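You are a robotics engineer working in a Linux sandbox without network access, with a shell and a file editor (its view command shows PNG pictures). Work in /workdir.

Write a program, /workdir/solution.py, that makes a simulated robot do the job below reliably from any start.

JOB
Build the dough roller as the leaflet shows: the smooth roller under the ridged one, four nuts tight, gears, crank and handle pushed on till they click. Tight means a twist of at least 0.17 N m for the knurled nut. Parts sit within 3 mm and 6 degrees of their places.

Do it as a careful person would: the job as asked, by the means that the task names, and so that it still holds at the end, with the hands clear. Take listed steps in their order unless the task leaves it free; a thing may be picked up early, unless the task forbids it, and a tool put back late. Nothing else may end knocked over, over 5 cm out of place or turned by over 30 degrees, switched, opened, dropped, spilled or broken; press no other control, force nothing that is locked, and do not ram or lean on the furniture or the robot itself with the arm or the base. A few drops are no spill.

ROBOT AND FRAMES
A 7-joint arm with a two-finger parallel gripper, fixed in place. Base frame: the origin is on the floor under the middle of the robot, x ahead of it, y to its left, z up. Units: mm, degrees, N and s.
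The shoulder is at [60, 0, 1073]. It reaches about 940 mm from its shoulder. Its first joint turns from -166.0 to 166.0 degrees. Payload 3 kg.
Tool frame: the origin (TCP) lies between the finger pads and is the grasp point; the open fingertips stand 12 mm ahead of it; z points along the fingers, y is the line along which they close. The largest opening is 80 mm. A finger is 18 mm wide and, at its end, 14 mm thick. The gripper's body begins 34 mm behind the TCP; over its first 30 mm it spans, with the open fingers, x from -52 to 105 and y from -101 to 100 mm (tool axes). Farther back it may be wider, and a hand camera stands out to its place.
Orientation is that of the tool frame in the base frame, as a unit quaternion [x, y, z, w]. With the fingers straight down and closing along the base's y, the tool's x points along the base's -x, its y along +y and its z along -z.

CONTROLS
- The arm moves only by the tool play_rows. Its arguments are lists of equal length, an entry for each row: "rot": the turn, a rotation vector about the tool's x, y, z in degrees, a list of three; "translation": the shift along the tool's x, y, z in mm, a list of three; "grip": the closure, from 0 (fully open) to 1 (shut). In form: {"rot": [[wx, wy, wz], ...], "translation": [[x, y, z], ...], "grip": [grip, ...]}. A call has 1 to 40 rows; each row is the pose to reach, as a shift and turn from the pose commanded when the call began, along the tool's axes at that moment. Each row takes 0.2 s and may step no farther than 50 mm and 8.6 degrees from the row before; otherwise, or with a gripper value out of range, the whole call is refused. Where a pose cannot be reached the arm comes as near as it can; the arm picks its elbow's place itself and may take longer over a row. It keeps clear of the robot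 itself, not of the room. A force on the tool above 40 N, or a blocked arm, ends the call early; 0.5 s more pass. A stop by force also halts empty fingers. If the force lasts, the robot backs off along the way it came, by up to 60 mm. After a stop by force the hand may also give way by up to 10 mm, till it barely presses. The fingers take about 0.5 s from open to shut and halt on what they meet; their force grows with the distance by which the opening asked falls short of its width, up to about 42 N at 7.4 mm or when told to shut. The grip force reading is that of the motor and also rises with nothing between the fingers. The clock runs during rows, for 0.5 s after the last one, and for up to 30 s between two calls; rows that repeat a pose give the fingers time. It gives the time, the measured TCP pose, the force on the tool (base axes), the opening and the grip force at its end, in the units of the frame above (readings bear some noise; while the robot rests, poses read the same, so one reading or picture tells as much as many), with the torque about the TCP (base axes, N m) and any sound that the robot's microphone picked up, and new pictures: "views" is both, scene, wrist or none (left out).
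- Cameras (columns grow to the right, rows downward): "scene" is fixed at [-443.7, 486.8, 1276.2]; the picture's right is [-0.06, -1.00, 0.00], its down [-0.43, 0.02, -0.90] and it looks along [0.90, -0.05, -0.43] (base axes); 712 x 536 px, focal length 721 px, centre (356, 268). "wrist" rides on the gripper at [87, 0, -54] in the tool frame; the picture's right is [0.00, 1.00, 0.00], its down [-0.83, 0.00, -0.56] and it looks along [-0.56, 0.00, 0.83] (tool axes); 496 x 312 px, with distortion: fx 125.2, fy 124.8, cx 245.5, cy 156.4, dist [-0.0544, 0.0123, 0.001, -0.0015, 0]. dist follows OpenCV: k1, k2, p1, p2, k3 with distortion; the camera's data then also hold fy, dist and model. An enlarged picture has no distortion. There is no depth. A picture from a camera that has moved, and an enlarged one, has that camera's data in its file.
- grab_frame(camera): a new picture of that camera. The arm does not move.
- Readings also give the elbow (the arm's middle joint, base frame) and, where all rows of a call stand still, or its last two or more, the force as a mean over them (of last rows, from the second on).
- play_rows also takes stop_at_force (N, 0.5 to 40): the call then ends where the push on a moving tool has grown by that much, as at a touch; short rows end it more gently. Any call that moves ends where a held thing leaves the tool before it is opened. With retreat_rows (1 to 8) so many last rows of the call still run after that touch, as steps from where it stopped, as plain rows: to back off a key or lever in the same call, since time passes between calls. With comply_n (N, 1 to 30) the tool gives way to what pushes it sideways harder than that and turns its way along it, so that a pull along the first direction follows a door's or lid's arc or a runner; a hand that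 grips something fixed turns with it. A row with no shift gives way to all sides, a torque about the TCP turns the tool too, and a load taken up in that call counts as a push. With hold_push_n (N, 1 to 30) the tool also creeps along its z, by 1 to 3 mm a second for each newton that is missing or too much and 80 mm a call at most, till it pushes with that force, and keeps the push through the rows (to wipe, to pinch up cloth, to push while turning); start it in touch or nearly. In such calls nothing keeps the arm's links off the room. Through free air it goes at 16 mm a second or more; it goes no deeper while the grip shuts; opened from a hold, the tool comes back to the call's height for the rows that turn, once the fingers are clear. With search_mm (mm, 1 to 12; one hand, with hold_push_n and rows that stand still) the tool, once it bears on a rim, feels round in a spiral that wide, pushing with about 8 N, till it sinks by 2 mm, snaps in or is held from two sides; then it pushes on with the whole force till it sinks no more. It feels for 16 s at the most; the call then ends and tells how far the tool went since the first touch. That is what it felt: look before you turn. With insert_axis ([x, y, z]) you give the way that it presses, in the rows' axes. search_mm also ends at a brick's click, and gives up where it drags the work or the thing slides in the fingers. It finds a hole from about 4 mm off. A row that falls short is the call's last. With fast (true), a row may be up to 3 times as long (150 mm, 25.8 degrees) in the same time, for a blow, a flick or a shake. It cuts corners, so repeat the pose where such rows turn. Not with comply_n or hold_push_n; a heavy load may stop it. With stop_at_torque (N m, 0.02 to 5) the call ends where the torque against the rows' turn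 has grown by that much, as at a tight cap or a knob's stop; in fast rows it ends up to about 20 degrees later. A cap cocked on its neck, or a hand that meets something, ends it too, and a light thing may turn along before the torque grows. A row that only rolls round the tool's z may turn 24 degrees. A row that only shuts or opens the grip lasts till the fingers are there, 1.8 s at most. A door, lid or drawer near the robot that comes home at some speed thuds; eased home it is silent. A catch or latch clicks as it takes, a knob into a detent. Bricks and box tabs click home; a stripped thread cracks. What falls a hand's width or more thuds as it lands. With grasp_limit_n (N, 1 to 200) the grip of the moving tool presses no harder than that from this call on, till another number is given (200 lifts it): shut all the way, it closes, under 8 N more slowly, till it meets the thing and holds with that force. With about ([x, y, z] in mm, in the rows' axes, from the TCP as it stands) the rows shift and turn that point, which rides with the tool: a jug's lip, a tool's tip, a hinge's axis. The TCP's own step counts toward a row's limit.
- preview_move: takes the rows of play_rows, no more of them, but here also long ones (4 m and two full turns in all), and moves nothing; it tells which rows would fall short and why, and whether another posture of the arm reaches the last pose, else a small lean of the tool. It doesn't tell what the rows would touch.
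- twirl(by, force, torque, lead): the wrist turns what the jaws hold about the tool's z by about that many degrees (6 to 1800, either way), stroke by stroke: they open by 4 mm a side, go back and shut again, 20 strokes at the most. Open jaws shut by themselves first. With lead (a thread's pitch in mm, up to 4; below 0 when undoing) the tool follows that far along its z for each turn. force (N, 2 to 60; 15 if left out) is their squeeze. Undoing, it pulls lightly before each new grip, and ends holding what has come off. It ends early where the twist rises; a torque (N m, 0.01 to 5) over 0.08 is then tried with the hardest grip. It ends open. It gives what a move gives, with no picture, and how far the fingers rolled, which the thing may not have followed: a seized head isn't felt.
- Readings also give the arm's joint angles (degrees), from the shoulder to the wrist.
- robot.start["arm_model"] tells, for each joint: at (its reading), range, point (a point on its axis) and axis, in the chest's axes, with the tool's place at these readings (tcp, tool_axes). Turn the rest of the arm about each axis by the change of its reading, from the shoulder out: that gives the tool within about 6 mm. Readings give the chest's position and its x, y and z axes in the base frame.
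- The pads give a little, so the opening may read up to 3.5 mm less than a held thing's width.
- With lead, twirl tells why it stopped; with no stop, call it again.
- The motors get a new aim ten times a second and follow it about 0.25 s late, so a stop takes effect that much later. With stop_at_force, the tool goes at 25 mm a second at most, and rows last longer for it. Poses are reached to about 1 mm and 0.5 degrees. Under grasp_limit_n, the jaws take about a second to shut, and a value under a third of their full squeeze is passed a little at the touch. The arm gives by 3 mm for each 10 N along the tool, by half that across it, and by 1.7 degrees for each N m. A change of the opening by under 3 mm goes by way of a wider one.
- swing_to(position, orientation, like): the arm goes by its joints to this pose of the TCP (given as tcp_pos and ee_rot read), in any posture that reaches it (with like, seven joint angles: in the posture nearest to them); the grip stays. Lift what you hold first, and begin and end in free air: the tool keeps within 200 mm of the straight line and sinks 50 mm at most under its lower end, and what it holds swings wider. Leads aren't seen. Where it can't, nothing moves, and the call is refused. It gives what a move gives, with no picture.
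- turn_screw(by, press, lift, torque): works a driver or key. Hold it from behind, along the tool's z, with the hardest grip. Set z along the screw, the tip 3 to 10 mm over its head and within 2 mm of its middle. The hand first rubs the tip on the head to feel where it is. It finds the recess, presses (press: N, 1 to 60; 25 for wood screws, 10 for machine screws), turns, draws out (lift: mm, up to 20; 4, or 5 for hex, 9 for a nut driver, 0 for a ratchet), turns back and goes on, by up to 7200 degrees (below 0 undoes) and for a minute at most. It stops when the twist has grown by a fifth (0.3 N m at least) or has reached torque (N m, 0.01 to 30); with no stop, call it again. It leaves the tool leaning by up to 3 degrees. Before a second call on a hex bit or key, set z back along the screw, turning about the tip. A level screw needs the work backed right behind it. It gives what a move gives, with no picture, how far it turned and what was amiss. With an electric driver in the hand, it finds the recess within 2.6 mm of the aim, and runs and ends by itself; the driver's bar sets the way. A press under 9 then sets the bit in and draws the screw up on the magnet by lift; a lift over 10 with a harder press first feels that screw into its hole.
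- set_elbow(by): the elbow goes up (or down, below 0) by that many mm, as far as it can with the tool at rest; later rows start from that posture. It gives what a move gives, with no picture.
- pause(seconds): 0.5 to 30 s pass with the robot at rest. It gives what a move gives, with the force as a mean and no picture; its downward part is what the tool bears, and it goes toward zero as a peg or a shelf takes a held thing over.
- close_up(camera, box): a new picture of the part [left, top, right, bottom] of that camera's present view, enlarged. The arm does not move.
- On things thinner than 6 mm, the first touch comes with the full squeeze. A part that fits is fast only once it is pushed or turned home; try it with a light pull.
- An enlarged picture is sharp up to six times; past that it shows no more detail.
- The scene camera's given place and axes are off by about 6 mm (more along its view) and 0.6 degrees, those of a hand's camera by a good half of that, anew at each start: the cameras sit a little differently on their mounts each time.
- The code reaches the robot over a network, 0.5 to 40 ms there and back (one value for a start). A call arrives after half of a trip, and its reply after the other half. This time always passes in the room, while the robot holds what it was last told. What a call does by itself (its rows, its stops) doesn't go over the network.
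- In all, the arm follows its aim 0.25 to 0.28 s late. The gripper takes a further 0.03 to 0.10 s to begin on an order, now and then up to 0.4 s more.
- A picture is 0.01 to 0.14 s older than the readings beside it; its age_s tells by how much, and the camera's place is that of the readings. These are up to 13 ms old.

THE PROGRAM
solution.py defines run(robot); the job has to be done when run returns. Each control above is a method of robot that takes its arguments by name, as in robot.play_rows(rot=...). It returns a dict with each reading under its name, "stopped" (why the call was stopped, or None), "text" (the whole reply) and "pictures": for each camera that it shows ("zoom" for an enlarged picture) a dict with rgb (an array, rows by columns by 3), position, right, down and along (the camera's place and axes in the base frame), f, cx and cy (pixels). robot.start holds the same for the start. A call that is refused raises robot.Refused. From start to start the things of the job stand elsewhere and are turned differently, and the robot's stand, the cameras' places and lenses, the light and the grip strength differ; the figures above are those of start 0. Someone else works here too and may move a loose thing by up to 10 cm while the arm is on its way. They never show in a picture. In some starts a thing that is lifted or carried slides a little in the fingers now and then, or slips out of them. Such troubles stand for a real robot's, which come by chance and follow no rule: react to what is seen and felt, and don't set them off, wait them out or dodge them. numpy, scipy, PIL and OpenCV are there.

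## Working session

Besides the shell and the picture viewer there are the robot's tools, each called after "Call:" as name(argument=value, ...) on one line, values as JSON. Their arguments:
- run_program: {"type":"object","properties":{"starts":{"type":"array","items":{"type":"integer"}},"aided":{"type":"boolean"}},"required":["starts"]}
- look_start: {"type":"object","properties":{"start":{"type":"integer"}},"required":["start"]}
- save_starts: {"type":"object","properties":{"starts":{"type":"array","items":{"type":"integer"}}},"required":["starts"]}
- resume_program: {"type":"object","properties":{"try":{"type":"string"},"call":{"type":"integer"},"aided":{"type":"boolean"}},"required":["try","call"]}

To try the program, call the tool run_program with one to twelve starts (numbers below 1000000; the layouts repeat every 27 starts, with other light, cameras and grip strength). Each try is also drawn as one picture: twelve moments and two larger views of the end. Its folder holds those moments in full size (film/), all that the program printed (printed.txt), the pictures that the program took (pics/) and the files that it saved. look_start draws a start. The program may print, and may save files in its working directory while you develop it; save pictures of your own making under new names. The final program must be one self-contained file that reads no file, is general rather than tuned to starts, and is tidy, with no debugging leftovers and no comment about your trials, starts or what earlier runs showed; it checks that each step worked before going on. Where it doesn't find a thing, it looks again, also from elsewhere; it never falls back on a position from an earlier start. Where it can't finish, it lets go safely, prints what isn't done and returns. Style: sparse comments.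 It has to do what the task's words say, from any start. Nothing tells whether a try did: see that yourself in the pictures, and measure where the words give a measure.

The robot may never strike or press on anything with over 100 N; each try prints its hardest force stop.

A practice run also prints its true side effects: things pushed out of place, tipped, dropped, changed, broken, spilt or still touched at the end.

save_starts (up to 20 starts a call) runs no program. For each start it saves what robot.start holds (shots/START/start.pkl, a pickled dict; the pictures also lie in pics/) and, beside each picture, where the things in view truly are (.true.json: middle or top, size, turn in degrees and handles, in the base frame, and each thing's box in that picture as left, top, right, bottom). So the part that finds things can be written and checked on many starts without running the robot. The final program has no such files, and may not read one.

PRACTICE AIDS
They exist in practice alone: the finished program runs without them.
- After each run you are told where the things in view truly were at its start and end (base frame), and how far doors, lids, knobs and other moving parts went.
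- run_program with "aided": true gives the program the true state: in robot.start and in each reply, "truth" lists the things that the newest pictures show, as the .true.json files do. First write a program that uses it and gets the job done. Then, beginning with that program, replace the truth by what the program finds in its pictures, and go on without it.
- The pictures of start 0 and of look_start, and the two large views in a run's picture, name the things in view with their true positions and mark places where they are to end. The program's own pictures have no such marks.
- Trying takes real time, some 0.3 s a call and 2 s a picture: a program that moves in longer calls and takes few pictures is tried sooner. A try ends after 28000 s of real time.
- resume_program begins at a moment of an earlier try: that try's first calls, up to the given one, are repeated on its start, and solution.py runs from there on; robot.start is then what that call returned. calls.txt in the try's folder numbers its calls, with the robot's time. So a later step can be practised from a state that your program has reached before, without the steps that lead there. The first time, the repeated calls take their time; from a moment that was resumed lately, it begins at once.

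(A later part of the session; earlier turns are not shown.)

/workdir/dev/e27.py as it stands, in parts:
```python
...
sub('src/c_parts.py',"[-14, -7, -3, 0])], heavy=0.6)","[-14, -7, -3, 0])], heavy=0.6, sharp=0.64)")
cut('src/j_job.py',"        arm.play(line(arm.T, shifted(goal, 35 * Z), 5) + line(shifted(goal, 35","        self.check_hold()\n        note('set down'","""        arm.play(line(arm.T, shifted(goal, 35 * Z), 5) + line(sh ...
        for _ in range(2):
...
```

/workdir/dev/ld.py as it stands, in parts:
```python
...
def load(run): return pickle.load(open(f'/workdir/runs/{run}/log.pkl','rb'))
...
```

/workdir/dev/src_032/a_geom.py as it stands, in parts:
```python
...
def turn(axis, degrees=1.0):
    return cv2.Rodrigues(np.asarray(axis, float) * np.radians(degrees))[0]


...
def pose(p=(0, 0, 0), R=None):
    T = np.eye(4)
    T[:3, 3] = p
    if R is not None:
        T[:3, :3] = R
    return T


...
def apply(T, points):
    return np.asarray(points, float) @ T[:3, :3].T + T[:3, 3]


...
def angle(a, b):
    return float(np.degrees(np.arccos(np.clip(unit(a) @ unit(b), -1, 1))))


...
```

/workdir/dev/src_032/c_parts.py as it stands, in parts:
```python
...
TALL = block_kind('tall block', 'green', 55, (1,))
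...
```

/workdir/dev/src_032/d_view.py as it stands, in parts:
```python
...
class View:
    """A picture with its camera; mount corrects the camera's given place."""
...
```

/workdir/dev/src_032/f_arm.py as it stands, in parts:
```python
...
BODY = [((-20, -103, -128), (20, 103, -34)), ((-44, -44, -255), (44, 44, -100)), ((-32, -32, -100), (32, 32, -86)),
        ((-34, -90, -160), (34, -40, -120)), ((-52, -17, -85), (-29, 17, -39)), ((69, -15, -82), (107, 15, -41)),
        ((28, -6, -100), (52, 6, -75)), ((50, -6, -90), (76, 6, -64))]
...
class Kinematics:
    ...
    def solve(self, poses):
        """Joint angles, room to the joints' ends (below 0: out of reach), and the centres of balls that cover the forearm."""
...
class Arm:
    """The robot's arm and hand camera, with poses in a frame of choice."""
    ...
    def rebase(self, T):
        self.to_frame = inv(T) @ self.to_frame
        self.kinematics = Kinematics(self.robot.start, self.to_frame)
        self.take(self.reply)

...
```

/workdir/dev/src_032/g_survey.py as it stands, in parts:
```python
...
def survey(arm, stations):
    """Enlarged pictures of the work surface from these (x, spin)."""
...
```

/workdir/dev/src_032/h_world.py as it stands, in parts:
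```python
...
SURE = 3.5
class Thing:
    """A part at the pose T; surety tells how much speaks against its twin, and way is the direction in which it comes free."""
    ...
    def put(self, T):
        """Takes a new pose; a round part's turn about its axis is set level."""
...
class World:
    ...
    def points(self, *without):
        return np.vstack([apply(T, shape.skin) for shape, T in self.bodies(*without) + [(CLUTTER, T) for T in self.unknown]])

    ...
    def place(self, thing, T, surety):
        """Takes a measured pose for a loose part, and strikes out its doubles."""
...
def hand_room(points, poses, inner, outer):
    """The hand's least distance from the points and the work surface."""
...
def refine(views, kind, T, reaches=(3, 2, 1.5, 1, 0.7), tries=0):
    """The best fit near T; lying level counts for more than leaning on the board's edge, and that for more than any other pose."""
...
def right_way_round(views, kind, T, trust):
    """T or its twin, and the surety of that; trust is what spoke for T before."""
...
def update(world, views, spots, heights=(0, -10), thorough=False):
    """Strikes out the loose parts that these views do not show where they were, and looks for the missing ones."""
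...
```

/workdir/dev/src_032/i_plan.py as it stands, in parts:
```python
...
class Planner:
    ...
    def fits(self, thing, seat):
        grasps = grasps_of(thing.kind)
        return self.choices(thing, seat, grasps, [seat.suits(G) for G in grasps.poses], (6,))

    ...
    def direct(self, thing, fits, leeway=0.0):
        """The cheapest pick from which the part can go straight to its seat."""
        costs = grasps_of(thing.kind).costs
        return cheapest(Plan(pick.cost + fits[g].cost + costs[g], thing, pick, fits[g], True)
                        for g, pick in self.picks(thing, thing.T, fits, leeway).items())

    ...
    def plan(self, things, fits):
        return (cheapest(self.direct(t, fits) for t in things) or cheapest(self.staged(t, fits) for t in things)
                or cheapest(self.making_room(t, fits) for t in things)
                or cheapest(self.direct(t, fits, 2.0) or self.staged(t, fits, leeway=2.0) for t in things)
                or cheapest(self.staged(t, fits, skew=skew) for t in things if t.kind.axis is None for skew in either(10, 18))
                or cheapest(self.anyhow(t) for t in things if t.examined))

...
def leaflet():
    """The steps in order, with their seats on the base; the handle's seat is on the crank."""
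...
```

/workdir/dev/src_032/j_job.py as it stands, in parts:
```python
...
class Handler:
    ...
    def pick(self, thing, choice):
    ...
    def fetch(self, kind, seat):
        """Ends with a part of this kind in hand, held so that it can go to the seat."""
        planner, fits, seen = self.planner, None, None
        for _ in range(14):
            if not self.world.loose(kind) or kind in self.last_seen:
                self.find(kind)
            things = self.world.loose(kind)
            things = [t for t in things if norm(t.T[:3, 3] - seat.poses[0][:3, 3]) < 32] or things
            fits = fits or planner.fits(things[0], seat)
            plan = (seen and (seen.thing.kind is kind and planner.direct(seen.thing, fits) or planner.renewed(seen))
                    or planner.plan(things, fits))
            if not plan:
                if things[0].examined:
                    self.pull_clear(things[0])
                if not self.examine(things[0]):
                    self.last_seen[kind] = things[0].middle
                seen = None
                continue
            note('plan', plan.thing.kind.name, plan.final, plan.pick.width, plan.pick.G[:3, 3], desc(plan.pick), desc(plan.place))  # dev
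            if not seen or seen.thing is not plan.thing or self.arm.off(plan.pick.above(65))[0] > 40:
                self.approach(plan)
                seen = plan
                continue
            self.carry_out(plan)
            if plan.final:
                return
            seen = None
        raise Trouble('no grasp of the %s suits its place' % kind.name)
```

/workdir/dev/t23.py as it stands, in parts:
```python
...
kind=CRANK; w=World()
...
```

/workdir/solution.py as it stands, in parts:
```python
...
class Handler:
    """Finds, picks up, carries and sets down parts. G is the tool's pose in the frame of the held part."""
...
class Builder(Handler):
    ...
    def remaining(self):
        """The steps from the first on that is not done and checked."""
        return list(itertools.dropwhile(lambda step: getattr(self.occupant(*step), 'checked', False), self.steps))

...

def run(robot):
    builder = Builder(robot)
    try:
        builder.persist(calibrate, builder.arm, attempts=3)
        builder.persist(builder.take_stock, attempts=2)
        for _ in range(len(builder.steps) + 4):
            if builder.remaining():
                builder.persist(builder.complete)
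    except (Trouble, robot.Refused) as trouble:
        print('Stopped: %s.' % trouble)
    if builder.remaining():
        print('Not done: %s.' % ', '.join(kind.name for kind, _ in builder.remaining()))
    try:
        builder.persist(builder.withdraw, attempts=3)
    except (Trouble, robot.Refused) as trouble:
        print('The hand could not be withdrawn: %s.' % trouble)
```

```bash
cd /workdir/dev; grep -n "LEAST_ROOM.*=\|STEEPEST.*=" src/*.py | head -2; grep -n -A12 "    def place" src/h_world.py; sed -n '/^def refine/,/^def [a-qs-z]/p' src/h_world.py | head -24; cat > t144.py <<'EOF'
import pickle,json,glob,cv2,os
from lib import *
import lib
vars(lib).update(note=lambda *a:print('   ',*a),show=lambda *a:None)
start=pickle.load(open('/workdir/shots/9/start.pkl','rb'))
d=pickle.load(open('/workdir/runs/008_start9/survey.pkl','rb')); frame=d.get('kit',d.get('frame'))
class R: pass
R.start=start
arm=Arm(R)
K=pose((539,327,752),turn(Z,-45)); arm.rebase(K)
w=World(); steps=leaflet()
for k,s in steps[:3]: w.things.append(Thing(k,s.poses[0],built=True))
P=Planner(arm,w)
fs=sorted(glob.glob('/workdir/runs/032_start144/pics/*.json'),key=lambda f:int(os.path.basename(f).split('_')[0]))
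for f in (fs[-3],fs[-6]):
  j=json.load(open(f)); j['rgb']=cv2.imread(f[:-4]+'png')[...,::-1]
  v=View(j,to_frame=arm.to_frame)
  for sgn in (1,-1):
    z=sgn*X; x=Y; T=pose((*apply(arm.to_frame,(419,616,760))[:2],8),np.column_stack([x,np.cross(z,x),z]))
    t=Thing(TALL,T); w.things.append(t); fits=P.fits(t,steps[3][1])
    def rep(tag):
        ps=[P.direct(t,fits,l) for l in (0,1,2)]
        print(tag,sgn,t.T[:3,3],t.T[2,:3],t.T[:3,2],[p and (round(p.cost,1),round(angle(p.pick.tool[:3,2],-Z)),hand_room(w.points(t),p.pick.tool[None],p.pick.width,p.pick.opening).round(2),arm.kinematics.solve(p.pick.tool)[1].round(1)) for p in ps])
    rep('ideal')
    if sgn==1:
        fit=refine([v],TALL,T,(4,3,2,1.5,1,0.7),25); print(fit.share)
        w.place(t,*right_way_round([v],TALL,fit.T,SURE)); rep('seen')
    w.things.remove(t)
EOF
timeout 100 python t144.py 2>&1 | cut -c1-260 | tail -20
```

```text
src/i_plan.py:3:STEEPEST = 62.0
src/i_plan.py:4:LEAST_ROOM = 2.5
123:    def place(self, thing, T, surety):
124-        """Takes a measured pose for a loose part, and strikes out its doubles."""
125-        thing.put(shifted(T, max(0.0, -clearance(thing.kind, T, -4).min() - 0.5) * Z))
126-        thing.surety = surety
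127-        for other in self.loose(thing.kind):
128-            if other is not thing and inside([(thing.shape, thing.T)], apply(other.T, thing.kind.paint), 1.0) > 0.15:
129-                self.things.remove(other)
130-
131-
132-def hand_room(points, poses, inner, outer):
133-    """The hand's least distance from the points and the work surface."""
134-    lo, hi = (np.broadcast_to(a, (len(poses),) + a.shape[1:]) for a in jaw_boxes(inner, outer))
135-    corners = box_corners(poses, lo, hi)
def refine(views, kind, T, reaches=(3, 2, 1.5, 1, 0.7), tries=0):
    """The best fit near T; lying level counts for more than leaning on the board's edge, and that for more than any other pose."""
    free = fit_pose(views, kind.shape, T, (5, 5, 4, 4, 4, 5), reaches=reaches, tries=tries)
    eye = min(views, key=lambda v: angle(v.T[:3, 2], free.T[:3, 3] - v.eye)).eye
    level = [fit_pose(views, kind.shape, P, (3, 3, 0.3, 0.2, 0.2, 5), reaches=reaches[-4:]) for P in at_rest(kind, free.T, eye)]
    on_edge = np.ptp(floor_at(apply(free.T, kind.shape.corners))) > 0
    doubt = (0.04 if on_edge else 0.14) + 0.02 * min(abs(clearance(kind, free.T).min()), 5)
    return max(level + [free], key=lambda f: f.share - doubt * (f is free) - 0.015 * min(abs(f.T[2, 3] - T[2, 3]), 4))


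def evidence(views, kind, T, rival):
ideal 1 [-289.21  119.5     8.  ] [0. 1. 0.] [1. 0. 0.] [(np.float64(11.8), 45, array([22.65]), array([45.8])), (np.float64(11.8), 45, array([22.65]), array([45.8])), (np.float64(11.8), 45, array([22.65]), array([45.8]))]
0.20328734442713856
      twin tall block 0.0 3.5 -0.030420802754857056
seen 1 [-285.86  123.48   37.42] [-0.03  1.   -0.03] [ 1.    0.   -0.03] [(np.float64(11.9), 47, array([16.04]), array([47.6])), (np.float64(11.9), 47, array([16.04]), array([47.6])), (np.float64(11.9), 47, array([16.04]), array([47.6]))]
ideal -1 [-289.21  119.5     8.  ] [ 0. -1. -0.] [-1. -0. -0.] [(np.float64(12.1), 45, array([22.65]), array([23.2])), (np.float64(12.1), 45, array([22.65]), array([23.2])), (np.float64(12.1), 45, array([22.65]), array([23.2]))]
ideal 1 [-289.21  119.5     8.  ] [0. 1. 0.] [1. 0. 0.] [(np.float64(11.8), 45, array([22.65]), array([45.8])), (np.float64(11.8), 45, array([22.65]), array([45.8])), (np.float64(11.8), 45, array([22.65]), array([45.8]))]
0.20315228883987785
      twin tall block 0.0 3.5 -0.03240836017946898
seen 1 [-286.57  123.38   37.48] [-0.03  1.   -0.03] [ 1.   -0.   -0.03] [(np.float64(11.9), 47, array([15.84]), array([47.6])), (np.float64(11.9), 47, array([15.84]), array([47.6])), (np.float64(11.9), 47, array([15.84]), array([47.6]))]
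ideal -1 [-289.21  119.5     8.  ] [ 0. -1. -0.] [-1. -0. -0.] [(np.float64(12.1), 45, array([22.65]), array([23.2])), (np.float64(12.1), 45, array([22.65]), array([23.2])), (np.float64(12.1), 45, array([22.65]), array([23.2]))]
```

```bash
cd /workdir/dev; sed -i 's/z=sgn\*X; x=Y;/z=sgn*X; x=Z;/' t144.py; sed -i 's/round(p.cost,1),/float(round(p.cost,1)),p.pick.width,p.pick.G[:3,3],/' t144.py; cat >> t144.py <<'EOF'
z=X; x=Z; T=pose((*apply(arm.to_frame,(419,616,760))[:2],8),np.column_stack([x,np.cross(z,x),z]))
rng=np.random.default_rng(0)
for name in ('new','old'):
    if name=='old': del lib.BODY[3]
    t=Thing(TALL,T); w.things.append(t); fits=P.fits(t,steps[3][1]); n=[]
    for k in range(12):
        t.put(pose(T[:3,3]+rng.normal(size=3)*[1,1,.3],turn(rng.normal(size=3)*[.3,.3,1])@T[:3,:3]))
        n.append([bool(P.direct(t,fits,l)) for l in (0,1)])
    t.put(T); p=P.plan([t],fits)
    print(name,len(fits),np.mean(n,0),p and (p.final,p.cost,p.pick.width,p.pick.G[:3,3],angle(p.pick.tool[:3,2],-Z),angle(p.place.tool[:3,2],-Z)))
    w.things.remove(t)
EOF
timeout 100 python t144.py 2>&1 | cut -c1-330 | tail -20
```

```text
ideal 1 [-289.21  119.5     8.  ] [1. 0. 0.] [1. 0. 0.] [(5.0, np.float64(74.0), array([ 9. ,  0. , 19.5]), 45, array([2.65]), array([43.2])), (5.0, np.float64(74.0), array([ 9. ,  0. , 19.5]), 45, array([2.65]), array([43.2])), (5.0, np.float64(74.0), array([ 9. ,  0. , 19.5]), 45, array([2.65]), array([43.2]))]
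1.0
      twin tall block 10.789987355470657 3.5 -0.0035193067665747818
seen 1 [-288.64  123.63    7.57] [ 1. -0. -0.] [ 1.   -0.01 -0.  ] [None, (5.4, np.float64(74.0), array([ 9. ,  0. , 19.5]), 45, array([2.05]), array([42.6])), (5.4, np.float64(74.0), array([ 9. ,  0. , 19.5]), 45, array([2.05]), array([42.6]))]
ideal -1 [-289.21  119.5     8.  ] [ 1.  0. -0.] [-1. -0. -0.] [(5.2, np.float64(74.0), array([ 9. ,  0. , 19.5]), 45, array([2.65]), array([21.2])), (5.2, np.float64(74.0), array([ 9. ,  0. , 19.5]), 45, array([2.65]), array([21.2])), (5.2, np.float64(74.0), array([ 9. ,  0. , 19.5]), 45, array([2.65]), array([21.2]))]
ideal 1 [-289.21  119.5     8.  ] [1. 0. 0.] [1. 0. 0.] [(5.0, np.float64(74.0), array([ 9. ,  0. , 19.5]), 45, array([2.65]), array([43.2])), (5.0, np.float64(74.0), array([ 9. ,  0. , 19.5]), 45, array([2.65]), array([43.2])), (5.0, np.float64(74.0), array([ 9. ,  0. , 19.5]), 45, array([2.65]), array([43.2]))]
1.0
      twin tall block 10.459182009100914 3.5 -0.0015076494538367844
seen 1 [-289.33  122.05    7.64] [ 1.   -0.01 -0.  ] [ 1.   -0.01 -0.  ] [None, (5.5, np.float64(74.0), array([ 9. ,  0. , 19.5]), 45, array([1.97]), array([43.])), (5.5, np.float64(74.0), array([ 9. ,  0. , 19.5]), 45, array([1.97]), array([43.]))]
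ideal -1 [-289.21  119.5     8.  ] [ 1.  0. -0.] [-1. -0. -0.] [(5.2, np.float64(74.0), array([ 9. ,  0. , 19.5]), 45, array([2.65]), array([21.2])), (5.2, np.float64(74.0), array([ 9. ,  0. , 19.5]), 45, array([2.65]), array([21.2])), (5.2, np.float64(74.0), array([ 9. ,  0. , 19.5]), 45, array([2.65]), array([21.2]))]
new 189 [0.42 1.  ] (True, np.float64(4.99166374300942), np.float64(74.0), array([ 9. ,  0. , 19.5]), 45.00000000000001, 45.0)
old 189 [0.58 1.  ] (True, np.float64(4.99166374300942), np.float64(74.0), array([ 9. ,  0. , 19.5]), 45.00000000000001, 45.0)
```

```bash
cd /workdir/dev; python - <<'EOF'
f='src/j_job.py'; s=open(f).read()
a='''                    or planner.plan(things, fits))'''
b='''                    or seen and seen.final and planner.direct(seen.thing, fits, 1.2) or planner.plan(things, fits))'''
assert s.count(a)==1; open(f,'w').write(s.replace(a,b))
EOF
python build.py; cp ../solution.py final_033.py; diff final_032.py final_033.py; cd ../runs; for d in 032_* 028_* 016_* 017_* 018_* 019_*; do a=$(stat -c %Y $d/solution.py); b=$(stat -c %Y $d/calls.txt); c=$(stat -c %Y $d); e=$(stat -c %Z $d/film.png); echo $d $(( (b-a)/60 )) $(( (c-a)/60 )) $(( (e-a)/60 )) $(tail -1 $d/calls.txt | cut -d' ' -f1,2); done
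```

```text
2458 lines
2037c2037
<                     or planner.plan(things, fits))
---
>                     or seen and seen.final and planner.direct(seen.thing, fits, 1.2) or planner.plan(things, fits))
032_start135 -29966195 30 30 779 1744.2
032_start137 -29966196 27 27 733 1685.7
032_start142 -29966196 48 48 1478 2549.6
032_start143 -29966196 48 48 1425 2538.5
032_start144 -29966195 14 14 605 1245.0
032_start148 -29966195 31 31 771 1727.3
032_start149 -29966196 31 31 1312 2146.5
032_start153 -29966195 32 32 837 1933.8
032_start156 -29966196 28 28 717 1629.6
032_start158 -29966195 31 31 829 1872.5
032_start160 -29966195 28 28 729 1706.7
032_start161 -29966195 24 24 664 1455.7
028_start116 -29966167 5 5 261 458.5
016_start10 -29965115 606 606 565 1840.3
016_start11 -29965115 606 606 467 2702.4
016_start12 -29965116 606 606 58 156.0
016_start13 -29965115 606 606 532 1612.5
016_start15 -29965116 606 606 594 1888.0
016_start16 -29965116 606 606 483 1501.9
016_start4 -29965115 606 606 415 1344.5
016_start7 -29965116 606 606 199 465.6
017_start13 -29965207 514 514 1087 2055.5
017_start16 -29965207 514 514 1036 1879.2
018_start10 -29965306 417 417 2145 5497.1
018_start11 -29965305 417 417 1202 2286.0
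018_start12 -29965306 417 416 946 2055.2
018_start15 -29965306 417 416 979 2204.5
018_start17 -29965305 417 417 1215 2564.1
018_start18 -29965306 417 416 932 2249.4
018_start4 -29965305 417 417 1052 2151.2
018_start7 -29965305 417 417 1158 2520.9
019_start0 -29965501 222 222 1 1.8
```

Call:
save_starts(starts=[144])

```text
shots/144: start.pkl, pics/000_scene.true.json, pics/000_wrist.true.json
```

```bash
cd /workdir/dev; (python mock.py 007_start8 > /tmp/m_final.txt 2>&1 &) ; sed 's/^def run(robot)/def real_run(robot)/' final_033.py > ../solution.py; cat >> ../solution.py <<'EOF'


def run(robot):
    import pickle

    class Begun:
        start = pickle.load(open('/workdir/shots/144/start.pkl', 'rb'))

        def __getattr__(self, name):
            return getattr(robot, name)

    complete, direct, approach = Builder.complete, Planner.direct, Handler.approach

    def partial(self):
        if len(self.remaining()) <= 15:
            raise KeyError('both tall blocks in')
        complete(self)

    def timed(self, plan):
        if self.arm.time > 520:
            raise KeyError('too long')
        approach(self, plan)

    def told(self, thing, fits, leeway=0.0):
        plan = direct(self, thing, fits, leeway)
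        if leeway == 1.2:
            print('leeway used', thing.kind.name, bool(plan))
        return plan
    Builder.complete, Planner.direct, Handler.approach = partial, told, timed
    try:
        real_run(Begun())
    except KeyError as e:
        print(e)
EOF
```

```text
(no output)
```

Call:
resume_program(try="032_start144", call=1)

```text
start 144: the program ran to its end; ended at 240 s after 135 calls; force stops 0; side effects: none; picture: runs/034_start144/film.png
truly, at the start (base frame, mm): feed block middle [448.0, 620.0, 790.0], turned -48.0 degrees; outlet ramp middle [597.0, 506.0, 777.0], turned 65.0 degrees; tall block middle [182.0, 653.0, 748.0], turned -121.0 degrees; tall block middle [174.0, 516.0, 779.0], turned -31.0 degrees; middle block middle [388.0, 364.0, 773.0], turned 149.0 degrees; middle block middle [305.0, 313.0, 773.0], turned -46.0 degrees; cap block middle [242.0, 407.0, 764.0], turned 41.0 degrees; cap block middle [81.0, 572.0, 752.0], turned -130.0 degrees; smooth roller middle [423.0, 217.0, 774.0], turned -135.0 degrees; ridged roller middle [590.0, 50.0, 774.0], turned -135.0 degrees; guard plate middle [316.0, 514.0, 772.0], turned -45.0 degrees; gear middle [693.0, 91.0, 772.0], turned -135.0 degrees; gear middle [746.0, 144.0, 772.0], turned -135.0 degrees; roller crank middle [784.0, 66.0, 771.0], turned -135.0 degrees; crank handle middle [733.0, -1.0, 767.0], turned -135.0 degrees; knurled nut middle [803.0, -78.0, 747.0], turned 12.0 degrees
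truly, at the end (base frame, mm): feed block middle [573.0, 360.0, 806.0], turned -44.0 degrees; outlet ramp middle [505.0, 292.0, 793.0], turned -46.0 degrees; tall block middle [592.0, 273.0, 795.0], turned -45.0 degrees; tall block middle [486.0, 379.0, 795.0], turned -45.0 degrees; middle block middle [388.0, 364.0, 773.0], turned 149.0 degrees; middle block middle [305.0, 313.0, 773.0], turned -47.0 degrees; cap block middle [242.0, 407.0, 764.0], turned 41.0 degrees; cap block middle [81.0, 572.0, 752.0], turned -130.0 degrees; smooth roller middle [423.0, 217.0, 774.0], turned -135.0 degrees; ridged roller middle [590.0, 50.0, 774.0], turned -135.0 degrees; guard plate middle [316.0, 514.0, 772.0], turned -45.0 degrees; gear middle [693.0, 91.0, 772.0], turned -135.0 degrees; gear middle [746.0, 144.0, 772.0], turned -135.0 degrees; roller crank middle [784.0, 66.0, 771.0], turned -135.0 degrees; crank handle middle [733.0, -1.0, 767.0], turned -135.0 degrees; knurled nut middle [803.0, -78.0, 747.0], turned 12.0 degrees
leeway used tall block True
'both tall blocks in'
```

```bash
cd /workdir/dev; cp final_033.py ../solution.py; cd ..; python -c "import solution; print(solution.run)"; grep -c "pickle\|open(\|# dev" solution.py; tail -18 solution.py; tail -1 /tmp/m_final.txt; cd runs; python - <<'EOF'
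import cv2,numpy as np
S=[135,137,142,143,148,153,156,158,160]
ims=[]
for s in S:
    c=cv2.resize(cv2.imread(f'032_start{s}/film.png')[660:920,800:1120],(400,325),interpolation=cv2.INTER_CUBIC)
    cv2.putText(c,str(s),(5,25),0,0.9,(0,0,255),2); ims.append(c)
cv2.imwrite('/workdir/pics/ends.jpg',np.vstack([np.hstack(ims[i:i+3]) for i in (0,3,6)]))
EOF
```

```text
<function run at 0x7f68cb25f2e0>
0


def run(robot):
    builder = Builder(robot)
    try:
        builder.persist(calibrate, builder.arm, attempts=3)
        builder.persist(builder.take_stock, attempts=2)
        for _ in range(len(builder.steps) + 4):
            if builder.remaining():
                builder.persist(builder.complete)
    except (Trouble, robot.Refused) as trouble:
        print('Stopped: %s.' % trouble)
    if builder.remaining():
        print('Not done: %s.' % ', '.join(kind.name for kind, _ in builder.remaining()))
    try:
        builder.persist(builder.withdraw, attempts=3)
    except (Trouble, robot.Refused) as trouble:
        print('The hand could not be withdrawn: %s.' % trouble)
007_start8 calls 533 time 861 real 21 built 19
```

View /workdir/pics/ends.jpg

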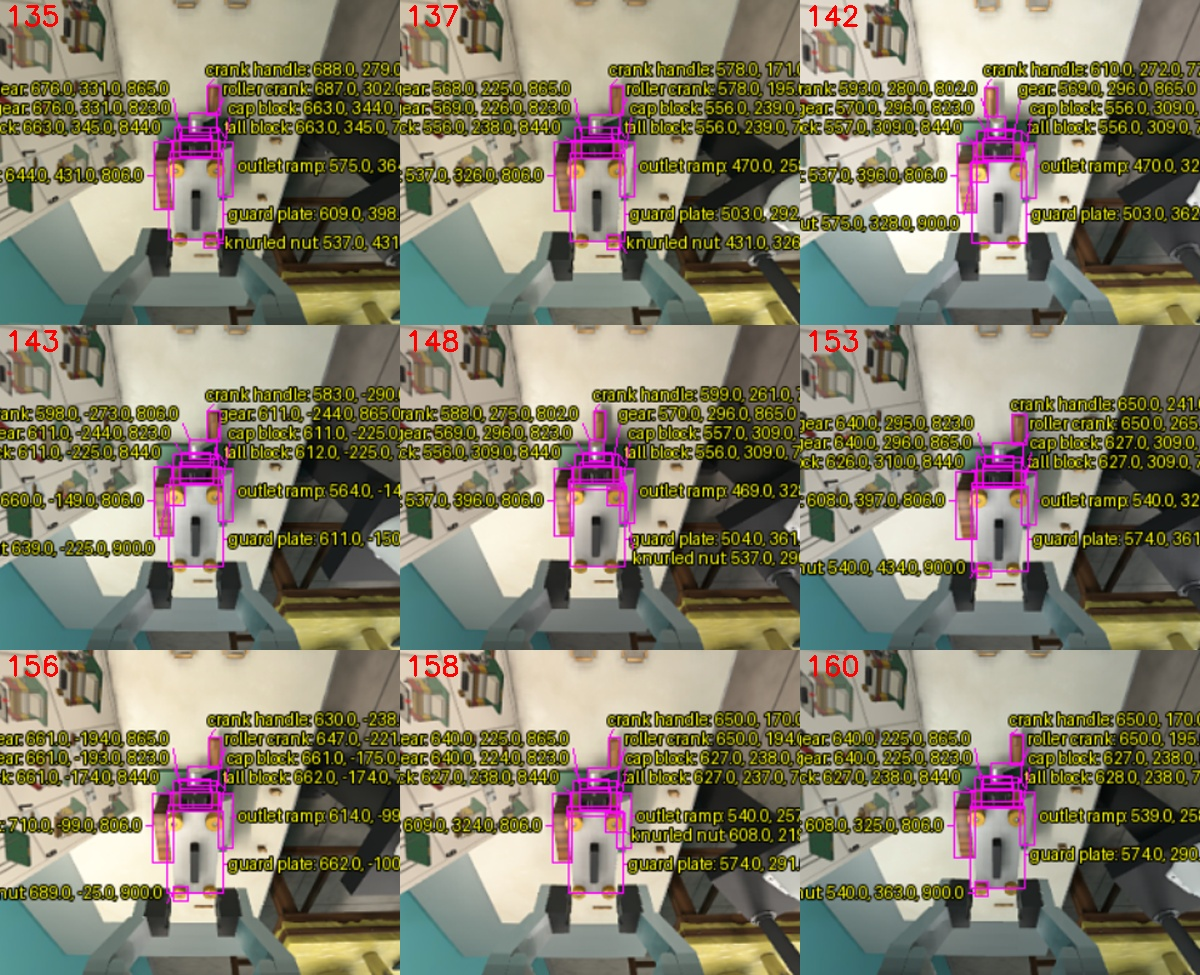

